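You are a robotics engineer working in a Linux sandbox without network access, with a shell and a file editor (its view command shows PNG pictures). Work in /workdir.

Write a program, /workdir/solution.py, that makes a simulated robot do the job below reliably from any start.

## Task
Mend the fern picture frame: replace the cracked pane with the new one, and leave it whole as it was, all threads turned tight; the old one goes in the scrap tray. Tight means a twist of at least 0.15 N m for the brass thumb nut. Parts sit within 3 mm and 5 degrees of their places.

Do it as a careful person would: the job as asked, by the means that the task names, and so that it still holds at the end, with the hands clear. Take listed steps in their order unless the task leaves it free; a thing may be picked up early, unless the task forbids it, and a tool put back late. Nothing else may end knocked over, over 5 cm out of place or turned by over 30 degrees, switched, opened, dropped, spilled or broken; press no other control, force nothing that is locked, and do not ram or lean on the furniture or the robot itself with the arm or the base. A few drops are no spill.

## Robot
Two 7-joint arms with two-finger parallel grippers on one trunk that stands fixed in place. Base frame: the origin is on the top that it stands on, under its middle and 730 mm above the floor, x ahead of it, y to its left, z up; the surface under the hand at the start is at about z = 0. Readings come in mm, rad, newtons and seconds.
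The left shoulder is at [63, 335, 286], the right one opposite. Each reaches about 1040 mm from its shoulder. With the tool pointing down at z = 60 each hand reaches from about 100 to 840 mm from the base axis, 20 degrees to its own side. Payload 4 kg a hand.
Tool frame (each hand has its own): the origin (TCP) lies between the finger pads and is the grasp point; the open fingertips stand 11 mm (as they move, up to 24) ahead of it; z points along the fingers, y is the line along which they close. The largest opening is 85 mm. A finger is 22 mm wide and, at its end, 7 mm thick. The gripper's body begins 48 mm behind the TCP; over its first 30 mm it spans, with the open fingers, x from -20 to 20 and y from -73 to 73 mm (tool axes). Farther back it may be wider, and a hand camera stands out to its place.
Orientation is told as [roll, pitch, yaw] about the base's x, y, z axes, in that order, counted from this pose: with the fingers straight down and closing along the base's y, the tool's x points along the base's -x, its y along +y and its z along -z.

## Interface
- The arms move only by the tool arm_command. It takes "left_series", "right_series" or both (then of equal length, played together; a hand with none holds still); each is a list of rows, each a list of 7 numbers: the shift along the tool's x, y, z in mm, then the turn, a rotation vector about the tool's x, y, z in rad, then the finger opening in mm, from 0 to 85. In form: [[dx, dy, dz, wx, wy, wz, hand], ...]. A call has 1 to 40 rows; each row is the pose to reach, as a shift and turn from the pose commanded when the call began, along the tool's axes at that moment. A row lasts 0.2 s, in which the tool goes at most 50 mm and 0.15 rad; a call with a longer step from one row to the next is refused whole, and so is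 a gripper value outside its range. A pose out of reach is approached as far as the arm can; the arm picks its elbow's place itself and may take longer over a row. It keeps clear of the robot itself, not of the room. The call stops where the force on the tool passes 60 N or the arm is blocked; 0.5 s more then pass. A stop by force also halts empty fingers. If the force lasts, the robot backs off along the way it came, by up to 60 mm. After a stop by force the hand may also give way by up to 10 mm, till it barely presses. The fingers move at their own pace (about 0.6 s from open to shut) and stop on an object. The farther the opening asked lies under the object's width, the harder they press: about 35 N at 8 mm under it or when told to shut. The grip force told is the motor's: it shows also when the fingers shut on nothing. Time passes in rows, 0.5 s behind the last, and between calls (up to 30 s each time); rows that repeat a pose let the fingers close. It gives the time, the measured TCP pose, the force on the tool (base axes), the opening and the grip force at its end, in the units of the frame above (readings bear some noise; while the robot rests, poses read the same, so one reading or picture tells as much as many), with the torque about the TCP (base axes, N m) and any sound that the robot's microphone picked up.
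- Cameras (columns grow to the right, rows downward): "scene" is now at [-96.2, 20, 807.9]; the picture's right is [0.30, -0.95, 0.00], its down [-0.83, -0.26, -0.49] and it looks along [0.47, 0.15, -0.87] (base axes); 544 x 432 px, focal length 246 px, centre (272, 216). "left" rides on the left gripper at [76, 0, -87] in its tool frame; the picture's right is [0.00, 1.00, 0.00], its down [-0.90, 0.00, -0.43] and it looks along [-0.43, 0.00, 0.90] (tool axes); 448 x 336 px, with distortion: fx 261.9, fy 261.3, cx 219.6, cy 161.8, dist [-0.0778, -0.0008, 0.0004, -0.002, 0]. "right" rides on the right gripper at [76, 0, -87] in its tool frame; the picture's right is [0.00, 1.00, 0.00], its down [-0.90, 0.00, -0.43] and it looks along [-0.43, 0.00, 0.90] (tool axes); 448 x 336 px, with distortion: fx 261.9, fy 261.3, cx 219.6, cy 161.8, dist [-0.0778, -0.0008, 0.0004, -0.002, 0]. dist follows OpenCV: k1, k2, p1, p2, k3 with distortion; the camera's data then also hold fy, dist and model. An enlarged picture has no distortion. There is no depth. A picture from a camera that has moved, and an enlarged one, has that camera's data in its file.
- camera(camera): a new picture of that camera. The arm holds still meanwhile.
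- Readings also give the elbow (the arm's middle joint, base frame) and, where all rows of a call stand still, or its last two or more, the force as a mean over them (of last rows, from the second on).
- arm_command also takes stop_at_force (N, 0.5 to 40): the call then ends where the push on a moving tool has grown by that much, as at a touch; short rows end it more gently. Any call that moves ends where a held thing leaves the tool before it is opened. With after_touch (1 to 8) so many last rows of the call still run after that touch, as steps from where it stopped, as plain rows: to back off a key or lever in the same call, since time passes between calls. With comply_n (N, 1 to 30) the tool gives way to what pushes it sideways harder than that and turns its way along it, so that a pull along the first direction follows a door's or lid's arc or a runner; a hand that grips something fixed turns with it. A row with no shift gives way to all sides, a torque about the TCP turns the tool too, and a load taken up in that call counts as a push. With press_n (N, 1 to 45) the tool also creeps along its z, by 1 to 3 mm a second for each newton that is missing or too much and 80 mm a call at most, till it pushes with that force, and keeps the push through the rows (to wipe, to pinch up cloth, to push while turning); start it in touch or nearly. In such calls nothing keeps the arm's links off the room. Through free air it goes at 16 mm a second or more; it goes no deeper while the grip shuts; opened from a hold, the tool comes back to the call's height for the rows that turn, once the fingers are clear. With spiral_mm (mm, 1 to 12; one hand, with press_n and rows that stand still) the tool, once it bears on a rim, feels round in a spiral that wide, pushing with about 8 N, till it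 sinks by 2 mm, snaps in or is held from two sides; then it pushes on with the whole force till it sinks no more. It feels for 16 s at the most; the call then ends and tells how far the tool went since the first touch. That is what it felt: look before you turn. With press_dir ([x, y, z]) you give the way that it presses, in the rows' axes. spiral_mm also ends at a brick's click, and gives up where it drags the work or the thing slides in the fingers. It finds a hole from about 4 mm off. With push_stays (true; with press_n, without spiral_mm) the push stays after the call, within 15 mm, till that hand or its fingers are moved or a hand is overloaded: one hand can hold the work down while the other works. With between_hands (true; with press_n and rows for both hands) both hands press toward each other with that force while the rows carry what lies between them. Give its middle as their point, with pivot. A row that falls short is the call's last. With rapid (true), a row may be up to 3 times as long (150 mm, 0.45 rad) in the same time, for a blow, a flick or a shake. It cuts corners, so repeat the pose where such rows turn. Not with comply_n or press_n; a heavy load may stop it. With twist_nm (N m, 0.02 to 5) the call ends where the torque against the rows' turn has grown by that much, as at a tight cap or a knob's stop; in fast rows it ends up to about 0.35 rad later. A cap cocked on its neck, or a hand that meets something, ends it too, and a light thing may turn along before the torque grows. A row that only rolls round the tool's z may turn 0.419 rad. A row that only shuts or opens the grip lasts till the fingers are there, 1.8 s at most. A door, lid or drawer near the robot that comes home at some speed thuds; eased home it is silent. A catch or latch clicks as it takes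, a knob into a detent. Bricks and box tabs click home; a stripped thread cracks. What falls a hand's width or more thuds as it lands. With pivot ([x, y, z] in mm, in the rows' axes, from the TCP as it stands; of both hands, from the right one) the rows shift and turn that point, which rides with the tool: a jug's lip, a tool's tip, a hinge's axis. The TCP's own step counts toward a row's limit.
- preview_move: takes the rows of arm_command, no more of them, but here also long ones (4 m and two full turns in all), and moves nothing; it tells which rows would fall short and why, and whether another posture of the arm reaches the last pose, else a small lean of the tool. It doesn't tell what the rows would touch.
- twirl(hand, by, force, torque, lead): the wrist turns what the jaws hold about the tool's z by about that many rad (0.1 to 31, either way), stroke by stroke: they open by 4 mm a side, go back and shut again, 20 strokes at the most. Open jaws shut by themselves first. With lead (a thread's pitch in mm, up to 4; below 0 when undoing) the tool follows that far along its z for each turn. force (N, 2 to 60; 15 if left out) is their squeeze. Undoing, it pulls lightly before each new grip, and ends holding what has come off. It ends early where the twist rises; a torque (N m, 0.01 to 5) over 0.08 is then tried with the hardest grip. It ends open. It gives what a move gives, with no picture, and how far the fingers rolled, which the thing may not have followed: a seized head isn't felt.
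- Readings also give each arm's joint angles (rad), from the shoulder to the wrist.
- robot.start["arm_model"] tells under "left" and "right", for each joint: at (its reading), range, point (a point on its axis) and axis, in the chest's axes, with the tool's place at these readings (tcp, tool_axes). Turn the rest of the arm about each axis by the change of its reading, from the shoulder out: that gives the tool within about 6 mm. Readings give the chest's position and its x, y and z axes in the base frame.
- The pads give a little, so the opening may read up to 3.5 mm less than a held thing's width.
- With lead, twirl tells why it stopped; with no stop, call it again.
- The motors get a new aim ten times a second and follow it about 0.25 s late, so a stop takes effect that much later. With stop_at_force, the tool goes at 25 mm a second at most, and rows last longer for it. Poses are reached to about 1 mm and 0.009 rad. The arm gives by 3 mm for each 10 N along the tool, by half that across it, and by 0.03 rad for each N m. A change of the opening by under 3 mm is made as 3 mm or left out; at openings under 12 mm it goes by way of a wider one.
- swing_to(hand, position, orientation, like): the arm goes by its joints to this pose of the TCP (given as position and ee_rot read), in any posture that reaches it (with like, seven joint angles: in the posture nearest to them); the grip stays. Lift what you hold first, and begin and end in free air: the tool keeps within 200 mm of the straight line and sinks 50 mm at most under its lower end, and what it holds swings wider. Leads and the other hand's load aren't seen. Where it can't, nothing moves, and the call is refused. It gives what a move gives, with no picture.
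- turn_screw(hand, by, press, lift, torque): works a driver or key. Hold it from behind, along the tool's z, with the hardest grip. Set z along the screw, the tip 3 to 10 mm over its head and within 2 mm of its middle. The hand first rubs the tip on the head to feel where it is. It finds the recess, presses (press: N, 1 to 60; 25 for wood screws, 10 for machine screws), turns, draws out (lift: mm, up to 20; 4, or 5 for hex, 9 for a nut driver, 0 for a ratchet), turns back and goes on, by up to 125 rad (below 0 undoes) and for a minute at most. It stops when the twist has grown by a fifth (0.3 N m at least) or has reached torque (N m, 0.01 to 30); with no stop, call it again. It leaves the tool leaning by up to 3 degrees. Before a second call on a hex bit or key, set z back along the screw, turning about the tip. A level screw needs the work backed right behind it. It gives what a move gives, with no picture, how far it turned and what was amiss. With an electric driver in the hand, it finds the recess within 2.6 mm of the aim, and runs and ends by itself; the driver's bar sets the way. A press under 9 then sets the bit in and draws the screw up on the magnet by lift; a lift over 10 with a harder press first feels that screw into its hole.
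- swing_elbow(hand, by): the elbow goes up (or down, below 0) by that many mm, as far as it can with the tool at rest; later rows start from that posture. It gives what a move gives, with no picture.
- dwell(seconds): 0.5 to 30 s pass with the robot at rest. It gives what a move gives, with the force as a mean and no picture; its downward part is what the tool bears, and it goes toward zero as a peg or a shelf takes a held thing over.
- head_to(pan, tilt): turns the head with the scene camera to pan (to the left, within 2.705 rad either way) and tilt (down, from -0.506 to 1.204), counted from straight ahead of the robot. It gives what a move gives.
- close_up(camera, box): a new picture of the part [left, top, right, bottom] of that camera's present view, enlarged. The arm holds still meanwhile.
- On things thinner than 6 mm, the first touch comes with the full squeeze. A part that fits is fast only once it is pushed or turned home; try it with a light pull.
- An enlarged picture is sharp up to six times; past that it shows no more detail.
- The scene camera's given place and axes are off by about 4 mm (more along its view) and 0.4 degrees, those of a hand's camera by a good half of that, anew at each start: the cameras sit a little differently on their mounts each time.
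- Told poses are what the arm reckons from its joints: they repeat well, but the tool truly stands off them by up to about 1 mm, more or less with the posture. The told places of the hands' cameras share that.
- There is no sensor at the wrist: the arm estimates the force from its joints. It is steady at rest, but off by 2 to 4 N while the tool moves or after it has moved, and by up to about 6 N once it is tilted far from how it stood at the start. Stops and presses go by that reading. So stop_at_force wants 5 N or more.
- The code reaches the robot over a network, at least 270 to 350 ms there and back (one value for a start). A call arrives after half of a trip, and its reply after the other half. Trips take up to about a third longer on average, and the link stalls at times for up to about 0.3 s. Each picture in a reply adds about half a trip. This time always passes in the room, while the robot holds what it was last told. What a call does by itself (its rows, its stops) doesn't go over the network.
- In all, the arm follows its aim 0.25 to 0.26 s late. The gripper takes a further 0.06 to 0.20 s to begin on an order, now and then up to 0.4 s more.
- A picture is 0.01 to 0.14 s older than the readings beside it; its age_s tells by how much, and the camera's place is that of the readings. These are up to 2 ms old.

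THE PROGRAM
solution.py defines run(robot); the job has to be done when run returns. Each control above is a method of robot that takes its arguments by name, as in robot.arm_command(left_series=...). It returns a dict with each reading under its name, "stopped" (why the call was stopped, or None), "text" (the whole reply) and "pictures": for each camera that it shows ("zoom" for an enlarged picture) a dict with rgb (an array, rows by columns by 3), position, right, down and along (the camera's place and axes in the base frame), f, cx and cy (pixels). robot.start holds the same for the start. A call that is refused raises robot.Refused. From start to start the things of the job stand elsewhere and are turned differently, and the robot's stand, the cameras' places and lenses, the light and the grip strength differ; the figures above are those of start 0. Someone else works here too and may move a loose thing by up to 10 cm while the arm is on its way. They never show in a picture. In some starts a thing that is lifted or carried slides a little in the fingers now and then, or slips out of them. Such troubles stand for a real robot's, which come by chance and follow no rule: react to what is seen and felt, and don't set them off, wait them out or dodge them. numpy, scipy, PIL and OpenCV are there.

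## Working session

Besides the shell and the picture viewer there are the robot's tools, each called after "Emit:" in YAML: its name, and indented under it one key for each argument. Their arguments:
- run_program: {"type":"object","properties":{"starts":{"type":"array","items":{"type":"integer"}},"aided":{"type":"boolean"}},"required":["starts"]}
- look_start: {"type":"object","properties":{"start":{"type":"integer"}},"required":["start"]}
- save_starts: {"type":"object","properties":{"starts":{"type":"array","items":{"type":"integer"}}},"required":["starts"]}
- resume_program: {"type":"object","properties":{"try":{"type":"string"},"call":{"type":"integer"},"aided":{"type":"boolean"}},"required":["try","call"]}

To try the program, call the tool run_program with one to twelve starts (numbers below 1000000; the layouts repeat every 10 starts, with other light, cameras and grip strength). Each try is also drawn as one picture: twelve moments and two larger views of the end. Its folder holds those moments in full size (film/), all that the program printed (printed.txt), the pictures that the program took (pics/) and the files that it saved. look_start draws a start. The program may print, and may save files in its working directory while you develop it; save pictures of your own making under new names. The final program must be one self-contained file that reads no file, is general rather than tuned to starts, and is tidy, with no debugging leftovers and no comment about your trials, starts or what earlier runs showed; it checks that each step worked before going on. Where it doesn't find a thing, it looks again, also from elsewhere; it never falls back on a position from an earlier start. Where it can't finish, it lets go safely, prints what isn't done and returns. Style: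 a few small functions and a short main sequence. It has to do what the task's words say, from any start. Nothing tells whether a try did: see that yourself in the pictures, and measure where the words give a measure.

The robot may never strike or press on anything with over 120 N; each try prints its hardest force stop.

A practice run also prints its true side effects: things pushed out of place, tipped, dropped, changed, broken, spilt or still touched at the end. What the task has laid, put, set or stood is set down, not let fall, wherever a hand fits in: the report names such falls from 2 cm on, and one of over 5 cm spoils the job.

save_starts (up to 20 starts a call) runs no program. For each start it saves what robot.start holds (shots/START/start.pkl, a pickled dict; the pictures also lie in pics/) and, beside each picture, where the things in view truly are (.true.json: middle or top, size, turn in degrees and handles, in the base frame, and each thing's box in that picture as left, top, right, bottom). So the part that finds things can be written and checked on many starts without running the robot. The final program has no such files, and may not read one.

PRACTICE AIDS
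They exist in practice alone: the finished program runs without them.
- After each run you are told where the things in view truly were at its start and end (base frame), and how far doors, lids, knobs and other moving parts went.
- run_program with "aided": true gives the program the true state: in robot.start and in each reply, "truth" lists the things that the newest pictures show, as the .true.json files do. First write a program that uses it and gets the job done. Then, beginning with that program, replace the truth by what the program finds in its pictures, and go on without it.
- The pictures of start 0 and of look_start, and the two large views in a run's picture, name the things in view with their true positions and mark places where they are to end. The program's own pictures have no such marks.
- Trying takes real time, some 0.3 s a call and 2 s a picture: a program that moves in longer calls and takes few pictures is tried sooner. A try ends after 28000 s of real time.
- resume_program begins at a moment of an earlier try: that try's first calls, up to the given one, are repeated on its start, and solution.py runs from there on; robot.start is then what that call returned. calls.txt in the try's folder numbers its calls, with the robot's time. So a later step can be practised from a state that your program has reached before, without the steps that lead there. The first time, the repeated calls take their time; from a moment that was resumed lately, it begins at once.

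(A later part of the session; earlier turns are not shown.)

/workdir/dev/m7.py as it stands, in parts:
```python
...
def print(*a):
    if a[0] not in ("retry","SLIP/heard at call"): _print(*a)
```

Emit:
run_program:
  starts: [100,101,102,103,104,105,106,107,108,109]

```text
start 100: the program ran to its end; ended at 1803 s after 448 calls; force stops 0; side effects: none; picture: runs/026_start100/film.png
truly, at the start (base frame, mm): fern picture middle [329.0, 172.0, 46.0], turned -111.0 degrees; new pane middle [239.0, 457.0, 66.0], turned -104.0 degrees; oak rim middle [329.0, 172.0, 77.0], turned -111.0 degrees; brass thumb nut middle [301.0, 276.0, 90.0], turned -111.0 degrees; brass thumb nut middle [239.0, 112.0, 90.0], turned -111.0 degrees; brass thumb nut middle [419.0, 232.0, 90.0], turned -111.0 degrees; brass thumb nut middle [357.0, 67.0, 90.0], turned -111.0 degrees; cracked pane middle [329.0, 172.0, 69.0], turned -111.0 degrees; scrap top [319.0, -119.0, 4.0], turned -82.0 degrees; easel leaflet middle [637.0, 431.0, 133.0], turned -90.0 degrees; glazing leaflet middle [603.0, -83.0, 133.0], turned -93.0 degrees; scrap tray middle [319.0, -119.0, 15.0], turned -82.0 degrees; felted block middle [239.0, 457.0, 32.0], turned -104.0 degrees
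truly, at the end (base frame, mm): fern picture middle [329.0, 173.0, 46.0], turned -111.0 degrees; new pane middle [329.0, 172.0, 69.0], turned -111.0 degrees; oak rim middle [329.0, 173.0, 77.0], turned -111.0 degrees; brass thumb nut middle [301.0, 277.0, 90.0], turned -31.0 degrees; brass thumb nut middle [239.0, 112.0, 90.0], turned 170.0 degrees; brass thumb nut middle [419.0, 233.0, 90.0], turned -43.0 degrees; brass thumb nut middle [357.0, 68.0, 90.0], turned 36.0 degrees; cracked pane middle [320.0, -144.0, 6.0], turned 98.0 degrees; scrap top [319.0, -123.0, 4.0], turned -82.0 degrees; shipping label middle [183.0, 761.0, 75.0], turned -90.0 degrees; red team shirt middle [316.0, -389.0, 35.0], its own corners (two of the hem, then the upper outer ends) [[236.0, -383.0, 2.0], [315.0, -363.0, 1.0], [334.0, -487.0, 1.0], [256.0, -316.0, 3.0]], the middle of its top edge [408.0, -441.0, 2.0], 18% lying open; glazing leaflet middle [603.0, -83.0, 133.0], turned -93.0 degrees; scrap tray middle [319.0, -123.0, 15.0], turned -82.0 degrees

start 101: the program ran to its end; ended at 1872 s after 481 calls; force stops 0; side effects: none; picture: runs/026_start101/film.png
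truly, at the start (base frame, mm): fern picture middle [291.0, 217.0, 46.0], turned -117.0 degrees; new pane middle [312.0, 544.0, 66.0], turned -93.0 degrees; oak rim middle [291.0, 217.0, 77.0], turned -117.0 degrees; brass thumb nut middle [275.0, 324.0, 90.0], turned -117.0 degrees; brass thumb nut middle [195.0, 168.0, 90.0], turned -117.0 degrees; brass thumb nut middle [387.0, 267.0, 90.0], turned -117.0 degrees; brass thumb nut middle [307.0, 110.0, 90.0], turned -117.0 degrees; cracked pane middle [291.0, 217.0, 69.0], turned -117.0 degrees; scrap top [334.0, -97.0, 4.0], turned -117.0 degrees; easel leaflet middle [637.0, 431.0, 133.0], turned -90.0 degrees; felted block middle [312.0, 544.0, 32.0], turned -93.0 degrees; scrap tray middle [334.0, -97.0, 15.0], turned -117.0 degrees; glazing leaflet middle [631.0, -40.0, 133.0], turned -89.0 degrees
truly, at the end (base frame, mm): fern picture middle [292.0, 215.0, 46.0], turned -117.0 degrees; new pane middle [292.0, 215.0, 69.0], turned -117.0 degrees; oak rim middle [291.0, 216.0, 77.0], turned -117.0 degrees; brass thumb nut middle [276.0, 322.0, 90.0], turned -38.0 degrees; brass thumb nut middle [196.0, 166.0, 90.0], turned 62.0 degrees; brass thumb nut middle [388.0, 265.0, 90.0], turned 43.0 degrees; brass thumb nut middle [308.0, 108.0, 90.0], turned 54.0 degrees; cracked pane middle [324.0, -118.0, 6.0], turned 63.0 degrees; scrap top [333.0, -99.0, 4.0], turned -117.0 degrees; shipping label middle [183.0, 761.0, 75.0], turned -90.0 degrees; red team shirt middle [316.0, -389.0, 35.0], its own corners (two of the hem, then the upper outer ends) [[236.0, -383.0, 2.0], [315.0, -363.0, 1.0], [334.0, -487.0, 1.0], [256.0, -316.0, 3.0]], the middle of its top edge [408.0, -441.0, 2.0], 18% lying open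; label feeder middle [209.0, 761.0, 38.0], turned -90.0 degrees; scrap tray middle [333.0, -99.0, 15.0], turned -117.0 degrees

start 102: the program ran to its end; ended at 1827 s after 446 calls; force stops 0; side effects: none; picture: runs/026_start102/film.png
truly, at the start (base frame, mm): fern picture middle [253.0, 218.0, 46.0], turned -111.0 degrees; new pane middle [285.0, 538.0, 66.0], turned -94.0 degrees; oak rim middle [253.0, 218.0, 77.0], turned -111.0 degrees; brass thumb nut middle [226.0, 323.0, 90.0], turned -111.0 degrees; brass thumb nut middle [162.0, 159.0, 90.0], turned -111.0 degrees; brass thumb nut middle [344.0, 277.0, 90.0], turned -111.0 degrees; brass thumb nut middle [279.0, 113.0, 90.0], turned -111.0 degrees; cracked pane middle [253.0, 218.0, 69.0], turned -111.0 degrees; scrap top [331.0, -53.0, 4.0], turned -91.0 degrees; scrap tray middle [331.0, -53.0, 15.0], turned -91.0 degrees; glazing leaflet middle [554.0, -122.0, 133.0], turned -90.0 degrees; felted block middle [285.0, 538.0, 32.0], turned -94.0 degrees; easel leaflet middle [637.0, 431.0, 133.0], turned -90.0 degrees; shipping label middle [183.0, 761.0, 75.0], turned -90.0 degrees; label feeder middle [209.0, 761.0, 38.0], turned -90.0 degrees
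truly, at the end (base frame, mm):

start 103: the program ran to its end; ended at 1812 s after 440 calls; force stops 0; side effects: none; picture: runs/026_start103/film.png
truly, at the start (base frame, mm): fern picture middle [331.0, 185.0, 46.0], turned -66.0 degrees; new pane middle [221.0, 462.0, 66.0], turned -87.0 degrees; oak rim middle [331.0, 185.0, 77.0], turned -66.0 degrees; brass thumb nut middle [237.0, 239.0, 90.0], turned -66.0 degrees; brass thumb nut middle [310.0, 79.0, 90.0], turned -66.0 degrees; brass thumb nut middle [352.0, 291.0, 90.0], turned -66.0 degrees; brass thumb nut middle [424.0, 131.0, 90.0], turned -66.0 degrees; cracked pane middle [331.0, 185.0, 69.0], turned -66.0 degrees; scrap top [308.0, -119.0, 4.0], turned -78.0 degrees; glazing leaflet middle [599.0, -54.0, 133.0], turned -88.0 degrees; easel leaflet middle [637.0, 431.0, 133.0], turned -90.0 degrees; scrap tray middle [308.0, -119.0, 15.0], turned -78.0 degrees; felted block middle [221.0, 462.0, 32.0], turned -87.0 degrees
truly, at the end (base frame, mm): fern picture middle [332.0, 186.0, 46.0], turned -66.0 degrees; new pane middle [332.0, 185.0, 69.0], turned -66.0 degrees; oak rim middle [331.0, 186.0, 77.0], turned -66.0 degrees; brass thumb nut middle [238.0, 241.0, 90.0], turned -55.0 degrees; brass thumb nut middle [310.0, 80.0, 90.0], turned 44.0 degrees; brass thumb nut middle [354.0, 292.0, 90.0], turned 102.0 degrees; brass thumb nut middle [425.0, 131.0, 90.0], turned 107.0 degrees; cracked pane middle [315.0, -142.0, 6.0], turned 102.0 degrees; scrap top [308.0, -121.0, 4.0], turned -78.0 degrees; red team shirt middle [316.0, -389.0, 35.0], its own corners (two of the hem, then the upper outer ends) [[236.0, -383.0, 2.0], [315.0, -363.0, 1.0], [334.0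, -487.0, 1.0], [256.0, -316.0, 3.0]], the middle of its top edge [408.0, -441.0, 2.0], 18% lying open; scrap tray middle [308.0, -121.0, 15.0], turned -78.0 degrees; glazing leaflet middle [599.0, -54.0, 133.0], turned -88.0 degrees

start 104: the program ran to its end; ended at 1927 s after 485 calls; force stops 0; side effects: none; picture: runs/026_start104/film.png
truly, at the start (base frame, mm): fern picture middle [200.0, 172.0, 46.0], turned -104.0 degrees; new pane middle [281.0, 525.0, 66.0], turned -61.0 degrees; oak rim middle [200.0, 172.0, 77.0], turned -104.0 degrees; brass thumb nut middle [159.0, 272.0, 90.0], turned -104.0 degrees; brass thumb nut middle [118.0, 101.0, 90.0], turned -104.0 degrees; brass thumb nut middle [282.0, 242.0, 90.0], turned -104.0 degrees; brass thumb nut middle [240.0, 71.0, 90.0], turned -104.0 degrees; cracked pane middle [200.0, 172.0, 69.0], turned -104.0 degrees; scrap top [321.0, -101.0, 4.0], turned -90.0 degrees; scrap tray middle [321.0, -101.0, 15.0], turned -90.0 degrees; glazing leaflet middle [586.0, -143.0, 133.0], turned -77.0 degrees; easel leaflet middle [637.0, 431.0, 133.0], turned -90.0 degrees; felted block middle [281.0, 525.0, 32.0], turned -61.0 degrees
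truly, at the end (base frame, mm): fern picture middle [201.0, 171.0, 46.0], turned -104.0 degrees; new pane middle [200.0, 170.0, 69.0], turned -104.0 degrees; oak rim middle [201.0, 172.0, 77.0], turned -104.0 degrees; brass thumb nut middle [160.0, 271.0, 90.0], turned 79.0 degrees; brass thumb nut middle [119.0, 100.0, 90.0], turned 4.0 degrees; brass thumb nut middle [283.0, 241.0, 90.0], turned -78.0 degrees; brass thumb nut middle [241.0, 70.0, 90.0], turned 71.0 degrees; cracked pane middle [320.0, -126.0, 6.0], turned 90.0 degrees; scrap top [321.0, -104.0, 4.0], turned -90.0 degrees; shipping label middle [183.0, 761.0, 75.0], turned -90.0 degrees; red team shirt middle [316.0, -389.0, 35.0], its own corners (two of the hem, then the upper outer ends) [[236.0, -383.0, 2.0], [315.0, -363.0, 1.0], [334.0, -487.0, 1.0], [256.0, -316.0, 3.0]], the middle of its top edge [409.0, -441.0, 2.0], 18% lying open; glazing leaflet middle [586.0, -143.0, 133.0], turned -77.0 degrees; label feeder middle [209.0, 761.0, 38.0], turned -90.0 degrees; scrap tray middle [321.0, -104.0, 15.0], turned -90.0 degrees

start 105: the program ran to its end; ended at 1924 s after 446 calls; force stops 0; side effects: none; picture: runs/026_start105/film.png
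truly, at the start (base frame, mm): fern picture middle [192.0, 193.0, 46.0], turned -88.0 degrees; new pane middle [271.0, 465.0, 66.0], turned -75.0 degrees; oak rim middle [192.0, 193.0, 77.0], turned -88.0 degrees; brass thumb nut middle [127.0, 279.0, 90.0], turned -88.0 degrees; brass thumb nut middle [132.0, 103.0, 90.0], turned -88.0 degrees; brass thumb nut middle [253.0, 283.0, 90.0], turned -88.0 degrees; brass thumb nut middle [258.0, 107.0, 90.0], turned -88.0 degrees; cracked pane middle [192.0, 193.0, 69.0], turned -88.0 degrees; scrap top [287.0, -112.0, 4.0], turned -108.0 degrees; red team shirt middle [316.0, -389.0, 35.0], its own corners (two of the hem, then the upper outer ends) [[236.0, -383.0, 2.0], [315.0, -363.0, 1.0], [334.0, -487.0, 1.0], [256.0, -316.0, 3.0]], the middle of its top edge [409.0, -441.0, 2.0], 18% lying open; easel leaflet middle [637.0, 431.0, 133.0], turned -90.0 degrees; felted block middle [271.0, 465.0, 32.0], turned -75.0 degrees; glazing leaflet middle [621.0, -24.0, 133.0], turned -86.0 degrees; scrap tray middle [287.0, -112.0, 15.0], turned -108.0 degrees
truly, at the end (base frame, mm): fern picture middle [191.0, 193.0, 46.0], turned -88.0 degrees; new pane middle [190.0, 193.0, 69.0], turned -88.0 degrees; oak rim middle [190.0, 194.0, 77.0], turned -88.0 degrees; brass thumb nut middle [124.0, 279.0, 90.0], turned 92.0 degrees; brass thumb nut middle [131.0, 103.0, 90.0], turned 80.0 degrees; brass thumb nut middle [250.0, 284.0, 90.0], turned -25.0 degrees; brass thumb nut middle [257.0, 108.0, 90.0], turned 89.0 degrees; cracked pane middle [279.0, -133.0, 6.0], turned 72.0 degrees; scrap top [286.0, -113.0, 4.0], turned -108.0 degrees; shipping label middle [183.0, 761.0, 75.0], turned -90.0 degrees; red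 team shirt middle [316.0, -389.0, 35.0], its own corners (two of the hem, then the upper outer ends) [[236.0, -383.0, 2.0], [315.0, -363.0, 1.0], [334.0, -487.0, 1.0], [256.0, -316.0, 3.0]], the middle of its top edge [409.0, -441.0, 2.0], 18% lying open; label feeder middle [209.0, 761.0, 38.0], turned -90.0 degrees; scrap tray middle [286.0, -113.0, 15.0], turned -108.0 degrees

start 106: the program ran to its end; ended at 1889 s after 455 calls; force stops 0; side effects: none; picture: runs/026_start106/film.png
truly, at the start (base frame, mm): fern picture middle [196.0, 20.0, 46.0], turned -99.0 degrees; new pane middle [235.0, 339.0, 66.0], turned -98.0 degrees; oak rim middle [196.0, 20.0, 77.0], turned -99.0 degrees; brass thumb nut middle [147.0, 117.0, 90.0], turned -99.0 degrees; brass thumb nut middle [120.0, -57.0, 90.0], turned -99.0 degrees; brass thumb nut middle [271.0, 98.0, 90.0], turned -99.0 degrees; brass thumb nut middle [245.0, -76.0, 90.0], turned -99.0 degrees; cracked pane middle [196.0, 20.0, 69.0], turned -99.0 degrees; scrap top [285.0, -275.0, 4.0], turned -88.0 degrees; glazing leaflet middle [557.0, -205.0, 133.0], turned -85.0 degrees; easel leaflet middle [587.0, 281.0, 133.0], turned -90.0 degrees; scrap tray middle [285.0, -275.0, 15.0], turned -88.0 degrees; felted block middle [235.0, 339.0, 32.0], turned -98.0 degrees; red team shirt middle [266.0, -539.0, 35.0], its own corners (two of the hem, then the upper outer ends) [[186.0, -533.0, 2.0], [265.0, -513.0, 1.0], [284.0, -637.0, 1.0], [206.0, -466.0, 3.0]], the middle of its top edge [358.0, -591.0, 2.0], 18% lying open
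truly, at the end (base frame, mm): fern picture middle [195.0, 20.0, 46.0], turned -99.0 degrees; new pane middle [195.0, 19.0, 69.0], turned -99.0 degrees; oak rim middle [195.0, 20.0, 77.0], turned -99.0 degrees; brass thumb nut middle [146.0, 116.0, 90.0], turned 52.0 degrees; brass thumb nut middle [119.0, -58.0, 90.0], turned -69.0 degrees; brass thumb nut middle [271.0, 97.0, 90.0], turned 65.0 degrees; brass thumb nut middle [244.0, -77.0, 90.0], turned 63.0 degrees; cracked pane middle [287.0, -304.0, 6.0], turned 91.0 degrees; scrap top [287.0, -282.0, 4.0], turned -89.0 degrees; shipping label middle [133.0, 611.0, 75.0], turned -90.0 degrees; glazing leaflet middle [557.0, -205.0, 133.0], turned -85.0 degrees; label feeder middle [159.0, 611.0, 38.0], turned -90.0 degrees; scrap tray middle [287.0, -282.0, 15.0], turned -89.0 degrees; red tape gun middle [197.0, 755.0, 29.0], turned 2.0 degrees

start 107: the program ran to its end; ended at 1879 s after 445 calls; force stops 0; side effects: none; picture: runs/026_start107/film.png
truly, at the start (base frame, mm): fern picture middle [231.0, 278.0, 46.0], turned -68.0 degrees; new pane middle [281.0, 627.0, 66.0], turned -67.0 degrees; oak rim middle [231.0, 278.0, 77.0], turned -68.0 degrees; brass thumb nut middle [140.0, 336.0, 90.0], turned -68.0 degrees; brass thumb nut middle [205.0, 172.0, 90.0], turned -68.0 degrees; brass thumb nut middle [256.0, 383.0, 90.0], turned -68.0 degrees; brass thumb nut middle [322.0, 219.0, 90.0], turned -68.0 degrees; cracked pane middle [231.0, 278.0, 69.0], turned -68.0 degrees; scrap top [306.0, -23.0, 4.0], turned -70.0 degrees; easel leaflet middle [637.0, 531.0, 133.0], turned -90.0 degrees; red team shirt middle [316.0, -289.0, 35.0], its own corners (two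 of the hem, then the upper outer ends) [[236.0, -283.0, 2.0], [315.0, -263.0, 1.0], [334.0, -387.0, 1.0], [256.0, -216.0, 3.0]], the middle of its top edge [409.0, -341.0, 2.0], 18% lying open; felted block middle [281.0, 627.0, 32.0], turned -67.0 degrees; glazing leaflet middle [573.0, 55.0, 133.0], turned -90.0 degrees
truly, at the end (base frame, mm): fern picture middle [230.0, 277.0, 46.0], turned -68.0 degrees; new pane middle [231.0, 277.0, 69.0], turned -68.0 degrees; oak rim middle [230.0, 276.0, 77.0], turned -68.0 degrees; brass thumb nut middle [139.0, 335.0, 90.0], turned 15.0 degrees; brass thumb nut middle [204.0, 172.0, 90.0], turned 99.0 degrees; brass thumb nut middle [256.0, 382.0, 90.0], turned 99.0 degrees; brass thumb nut middle [321.0, 218.0, 90.0], turned 96.0 degrees; cracked pane middle [314.0, -45.0, 6.0], turned 110.0 degrees; scrap top [307.0, -25.0, 4.0], turned -70.0 degrees; red team shirt middle [316.0, -289.0, 35.0], its own corners (two of the hem, then the upper outer ends) [[236.0, -283.0, 2.0], [315.0, -263.0, 1.0], [334.0, -387.0, 1.0], [256.0, -216.0, 3.0]], the middle of its top edge [409.0, -341.0, 2.0], 18% lying open; shipping label middle [183.0, 861.0, 75.0], turned -90.0 degrees; felted block middle [281.0, 627.0, 32.0], turned -67.0 degrees; label feeder middle [209.0, 861.0, 38.0], turned -90.0 degrees

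start 108: the program ran to its end; ended at 1882 s after 462 calls; force stops 0; side effects: none; picture: runs/026_start108/film.png
truly, at the start (base frame, mm): fern picture middle [279.0, 266.0, 46.0], turned -119.0 degrees; new pane middle [302.0, 625.0, 66.0], turned -60.0 degrees; oak rim middle [279.0, 266.0, 77.0], turned -119.0 degrees; brass thumb nut middle [267.0, 373.0, 90.0], turned -119.0 degrees; brass thumb nut middle [182.0, 220.0, 90.0], turned -119.0 degrees; brass thumb nut middle [377.0, 312.0, 90.0], turned -119.0 degrees; brass thumb nut middle [292.0, 158.0, 90.0], turned -119.0 degrees; cracked pane middle [279.0, 266.0, 69.0], turned -119.0 degrees; scrap top [312.0, -39.0, 4.0], turned -83.0 degrees; scrap tray middle [312.0, -39.0, 15.0], turned -83.0 degrees; glazing leaflet middle [603.0, 85.0, 133.0], turned -87.0 degrees; felted block middle [302.0, 625.0, 32.0], turned -60.0 degrees; easel leaflet middle [637.0, 531.0, 133.0], turned -90.0 degrees; red team shirt middle [316.0, -289.0, 35.0], its own corners (two of the hem, then the upper outer ends) [[236.0, -283.0, 2.0], [315.0, -263.0, 1.0], [334.0, -387.0, 1.0], [256.0, -216.0, 3.0]], the middle of its top edge [409.0, -341.0, 2.0], 18% lying open
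truly, at the end (base frame, mm): fern picture middle [280.0, 266.0, 46.0], turned -119.0 degrees; new pane middle [280.0, 267.0, 69.0], turned -119.0 degrees; oak rim middle [280.0, 266.0, 77.0], turned -119.0 degrees; brass thumb nut middle [268.0, 374.0, 90.0], turned -23.0 degrees; brass thumb nut middle [182.0, 221.0, 90.0], turned -27.0 degrees; brass thumb nut middle [378.0, 312.0, 90.0], turned 36.0 degrees; brass thumb nut middle [292.0, 159.0, 90.0], turned 51.0 degrees; cracked pane middle [316.0, -63.0, 6.0], turned 97.0 degrees; scrap top [313.0, -41.0, 4.0], turned -83.0 degrees; red team shirt middle [316.0, -289.0, 35.0], its own corners (two of the hem, then the upper outer ends) [[236.0, -283.0, 2.0], [315.0, -263.0, 1.0], [334.0, -387.0, 1.0], [256.0, -216.0, 3.0]], the middle of its top edge [409.0, -341.0, 2.0], 18% lying open; shipping label middle [183.0, 861.0, 75.0], turned -90.0 degrees; label feeder middle [209.0, 861.0, 38.0], turned -90.0 degrees; felted block middle [302.0, 625.0, 32.0], turned -60.0 degrees

start 109: the program ran to its end; ended at 2025 s after 537 calls; force stops 0; side effects: none; picture: runs/026_start109/film.png
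truly, at the start (base frame, mm): fern picture middle [183.0, -13.0, 46.0], turned -104.0 degrees; new pane middle [280.0, 277.0, 66.0], turned -112.0 degrees; oak rim middle [183.0, -13.0, 77.0], turned -104.0 degrees; brass thumb nut middle [144.0, 88.0, 90.0], turned -104.0 degrees; brass thumb nut middle [100.0, -82.0, 90.0], turned -104.0 degrees; brass thumb nut middle [266.0, 57.0, 90.0], turned -104.0 degrees; brass thumb nut middle [222.0, -114.0, 90.0], turned -104.0 degrees; cracked pane middle [183.0, -13.0, 69.0], turned -104.0 degrees; scrap top [315.0, -300.0, 4.0], turned -71.0 degrees; glazing leaflet middle [608.0, -266.0, 133.0], turned -92.0 degrees; red team shirt middle [316.0, -589.0, 35.0], its own corners (two of the hem, then the upper outer ends) [[236.0, -583.0, 2.0], [315.0, -563.0, 1.0], [334.0, -687.0, 1.0], [256.0, -516.0, 3.0]], the middle of its top edge [408.0, -641.0, 2.0], 18% lying open; scrap tray middle [315.0, -300.0, 15.0], turned -71.0 degrees; easel leaflet middle [637.0, 231.0, 133.0], turned -90.0 degrees
truly, at the end (base frame, mm): fern picture middle [184.0, -13.0, 46.0], turned -104.0 degrees; new pane middle [184.0, -13.0, 69.0], turned -104.0 degrees; oak rim middle [183.0, -13.0, 77.0], turned -104.0 degrees; brass thumb nut middle [143.0, 87.0, 90.0], turned 16.0 degrees; brass thumb nut middle [101.0, -84.0, 90.0], turned 112.0 degrees; brass thumb nut middle [266.0, 57.0, 90.0], turned 133.0 degrees; brass thumb nut middle [224.0, -114.0, 90.0], turned 123.0 degrees; cracked pane middle [323.0, -324.0, 6.0], turned 109.0 degrees; scrap top [316.0, -303.0, 4.0], turned -71.0 degrees; shipping label middle [183.0, 561.0, 75.0], turned -90.0 degrees; glazing leaflet middle [608.0, -266.0, 133.0], turned -92.0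 degrees; scrap tray middle [316.0, -303.0, 15.0], turned -71.0 degrees; label feeder middle [209.0, 561.0, 38.0], turned -90.0 degrees; red tape gun middle [247.0, 705.0, 29.0], turned 2.0 degrees
```

```bash
cd /workdir; for s in 100 101 102 103 104 105 106 107 108 109; do echo "$s printed=$(wc -c < runs/026_start$s/printed.txt) twirls=$(grep -c twirl runs/026_start$s/calls.txt) scene: $(grep ' camera' runs/026_start$s/calls.txt | cut -d' ' -f1 | tr '\n' ' ')"; done; cat runs/026_*/calls.txt | cut -d' ' -f4- | sed -E 's/[0-9.]+/N/g' | sort | uniq -c | sort -rn | cut -c1-200; grep -n "left the" runs/026_*/calls.txt | cut -c1-160; ls runs/026_start102/pics | tail -8; ls runs/026_start109/pics | wc -l
```

```text
100 printed=0 twirls=16 scene: 4 
101 printed=0 twirls=17 scene: 4 
102 printed=0 twirls=16 scene: 4 
103 printed=0 twirls=16 scene: 4 
104 printed=0 twirls=16 scene: 4 351 
105 printed=0 twirls=19 scene: 4 
106 printed=0 twirls=17 scene: 4 
107 printed=0 twirls=17 scene: 4 
108 printed=0 twirls=17 scene: 4 
109 printed=0 twirls=16 scene: 4 
   3390 arm_command
    638 close_up
    280 swing_to
    167 twirl
    149 swing_elbow
     11 camera
     10 head_to
495_zoom.json
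495_zoom.png
500_zoom.json
500_zoom.png
502_zoom.json
502_zoom.png
506_zoom.json
506_zoom.png
146
```

View /workdir/runs/026_start102/film.png

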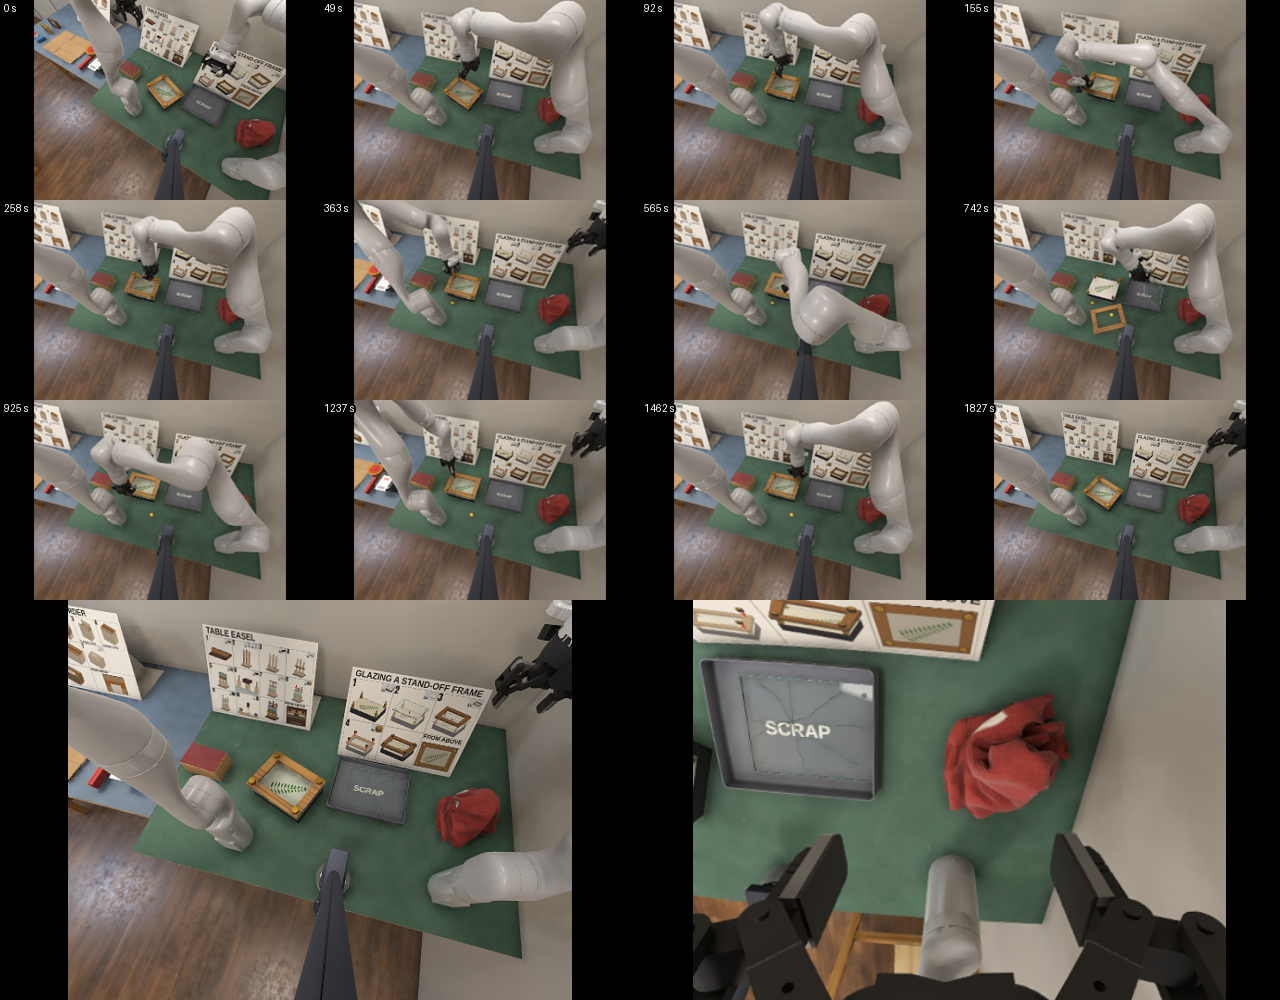

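```bash
cd /workdir && cat > dev/t46.py <<'E'
import sys,glob,cv2,numpy as np
rows=[]
for s in sys.argv[2:]:
    ims=[]
    for f in sorted(glob.glob(f'runs/026_start{s}/pics/*_zoom.png'))[6:]:
        im=cv2.resize(cv2.imread(f),(104,78),interpolation=cv2.INTER_AREA); cv2.putText(im,s[-1]+':'+f.split('/')[-1][:3],(2,12),0,.42,(0,255,255),1); ims.append(im)
    ims+=[ims[0]*0]*(-len(ims)%15); rows+=[np.hstack(ims[k:k+15]) for k in range(0,len(ims),15)]
cv2.imwrite(sys.argv[1],np.vstack(rows))
E
python dev/t46.py m.png 101 104 109; for s in 100 101 102 103 104 105 106 107 108 109; do echo -n "$s "; awk '{printf "%s", $4=="close_up"?"L":$4=="twirl"?"T":$4=="swing_to"?"S":$4=="arm_command"?".":""}' runs/026_start$s/calls.txt | perl -pe 's/(\.+)/length($1)/ge; s/L/ /g'; echo; done
```

```text
100 
101 
102 
103 
104 
105 
106 
107 
108 
109 bash: perl: command not found
bash: perl: command not found
bash: perl: command not found
bash: perl: command not found
bash: perl: command not found
bash: perl: command not found
bash: perl: command not found
bash: perl: command not found
bash: perl: command not found
bash: perl: command not found
```

View /workdir/m.png

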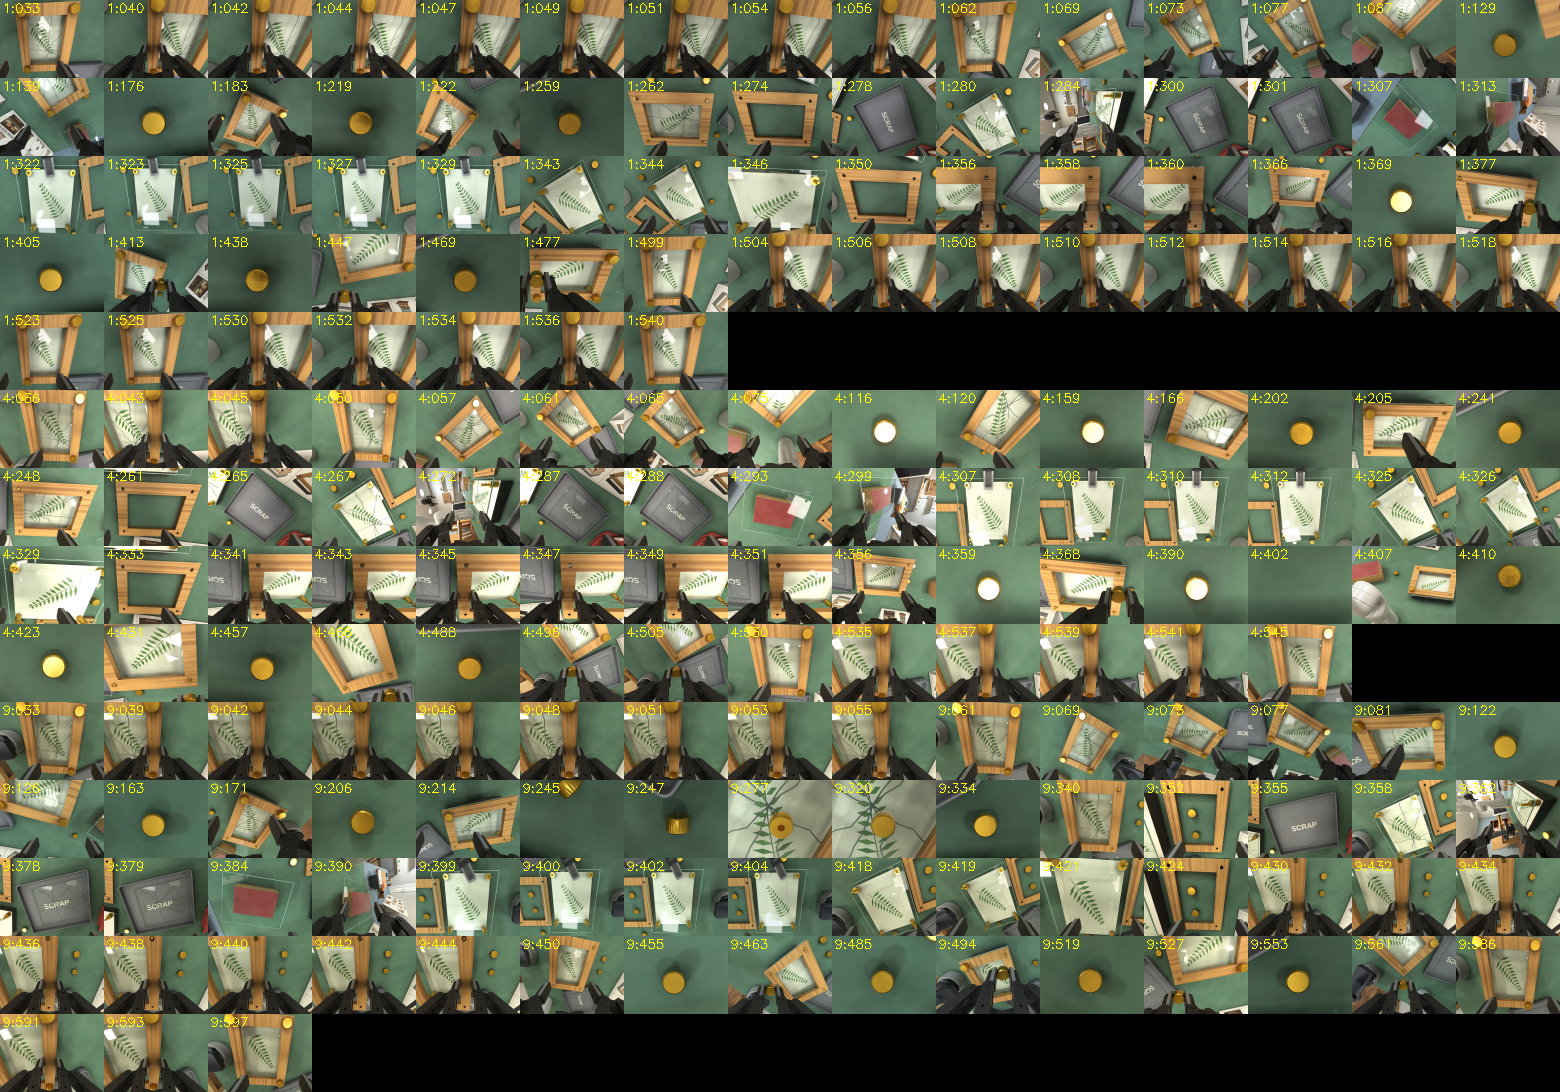

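```bash
cd /workdir && cat > dev/t47.py <<'E'
import sys,glob,re
for r in sorted(glob.glob(sys.argv[1])):
    s=''.join({'close_up':' ','twirl':'T','arm_command':'.','camera':'C'}.get(l.split()[3],'') for l in open(r+'/calls.txt'))
    s=re.sub(r'T(\.T)+',lambda m:'T'*m.group(0).count('T'),s)
    print(r[-3:],re.sub(r'\.+',lambda m:str(len(m.group(0))),s))
E
python dev/t47.py 'runs/026*'; md5sum solution.py
```

```text
100 C1  2 1 2 2 2 4 1 1 1 1 1 1 1 4 2 2 2 4 29 2 29 2 29 2 30 2 10 3 1 2 12  2 3 6  1 1 1 9  2 3 5 1 1 1 1 4 2 6 8TTTT3 6 8TTTT2 6 8TTTT3 7 8TTTT3 4 1 1 1 1 3 1
101 C1  2 1 2 2 2 4 1 1 1 1 1 1 1 4 2 2 2 4 30 4 30 3 30 2 30 2 10 3 1 2 12  2 3 6  1 1 1 9  1 3 5 1 1 4 2 7 8TTTTT4 7 8TTTT4 7 8TTTT3 7 8TTTT3 4 1 1 1 1 1 1 1 4 1 4 1 1 1 3 1
102 C1  2 1 2 2 2 4 1 1 1 1 1 1 1 4 2 2 2 4 30 4 30 3 29 2 30 2 10 3 1 2 11  2 3 6  1 1 9  2 3 5 1 1 4 2 7 8TTTT4 7 8TTTT5 6 8TTTT3 7 8TTTT3 4 1 3 1
103 C1  2 1 2 2 2 4 1 1 1 3 2 2 2 4 30 2 30 2 30 1 29 4 10 3 1 2 12  3 4 5  1 1 1 1 8  3 2 5 1 1 4 4 7 8TTTT3 7 8TTTT3 7 8TTTT3 6 8TTTT2 4 1 3 1
104 C1  2 2 2 2 2 4 1 3 2 2 2 4 30 2 30 3 30 2 30 4 10 3 1 2 11  2 3 5  1 1 8  2 2 5 1 1 1 1 1 4 2 7 8TTTT3 8 1C 1 12 7 8TTTT4 7 8TTTT3 7 7 9TTTT3 4 1 1 1 3 2
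105 C1  2 2 2 2 2 4 1 1 3 2 2 2 4 30 2 30 2 29 2 30 2 10 3 1 2 12  2 3 5  1 1 8  2 3 5 1 1 4 2 7 8TTTTT3 7 8TTTTT3 6 8TTTT3 7 8TTTTT3 4 1 1 1 1 1 1 1 4 2
106 C1  2 2 2 2 2 4 1 1 3 2 2 2 4 30 2 30 3 30 4 30 2 10 3 2 2 11  2 3 5  1 1 9  2 3 5 1 1 5 2 7 8TTTTT3 7 8TTTT4 7 8TTTT4 7 8TTTT3 4 1 1 1 1 1 1 1 4 2
107 C1 1  2 2 2 2 2 4 1 1 3 2 2 2 4 30 4 30 3 29 2 30 1 10 3 1 2 12  2 3 6  1 1 9  1 3 5 1 1 1 1 1 4 2 7 8TTTT4 7 8TTTT4 6 8TTTT2 7 8TTTTT3 4 1 1 3 1
108 C1 1  2 1 2 2 2 4 1 1 1 1 1 1 1 4 2 2 2 4 30 4 30 3 29 2 30 2 10 3 1 2 11  2 3 6  1 1 9  1 3 5 1 1 4 2 7 8TTTT4 7 8TTTT5 6 8TTTT3 7 8TTTTT2 4 1 1 1 1 1 1 3 2
109 C1  2 2 2 2 2 4 1 1 1 1 1 1 1 4 3 2 2 2 30 2 29 4 29 4 26 1 21 36 12 3 10 2 2 2 12  2 3 6  1 1 9  1 2 5 1 1 1 1 1 1 1 4 2 7 8TTTT3 7 8TTTT4 7 8TTTT5 7 8TTTT4 4 1 3 1
6bc975af6540c02d51c8943c0927a003  solution.py
```

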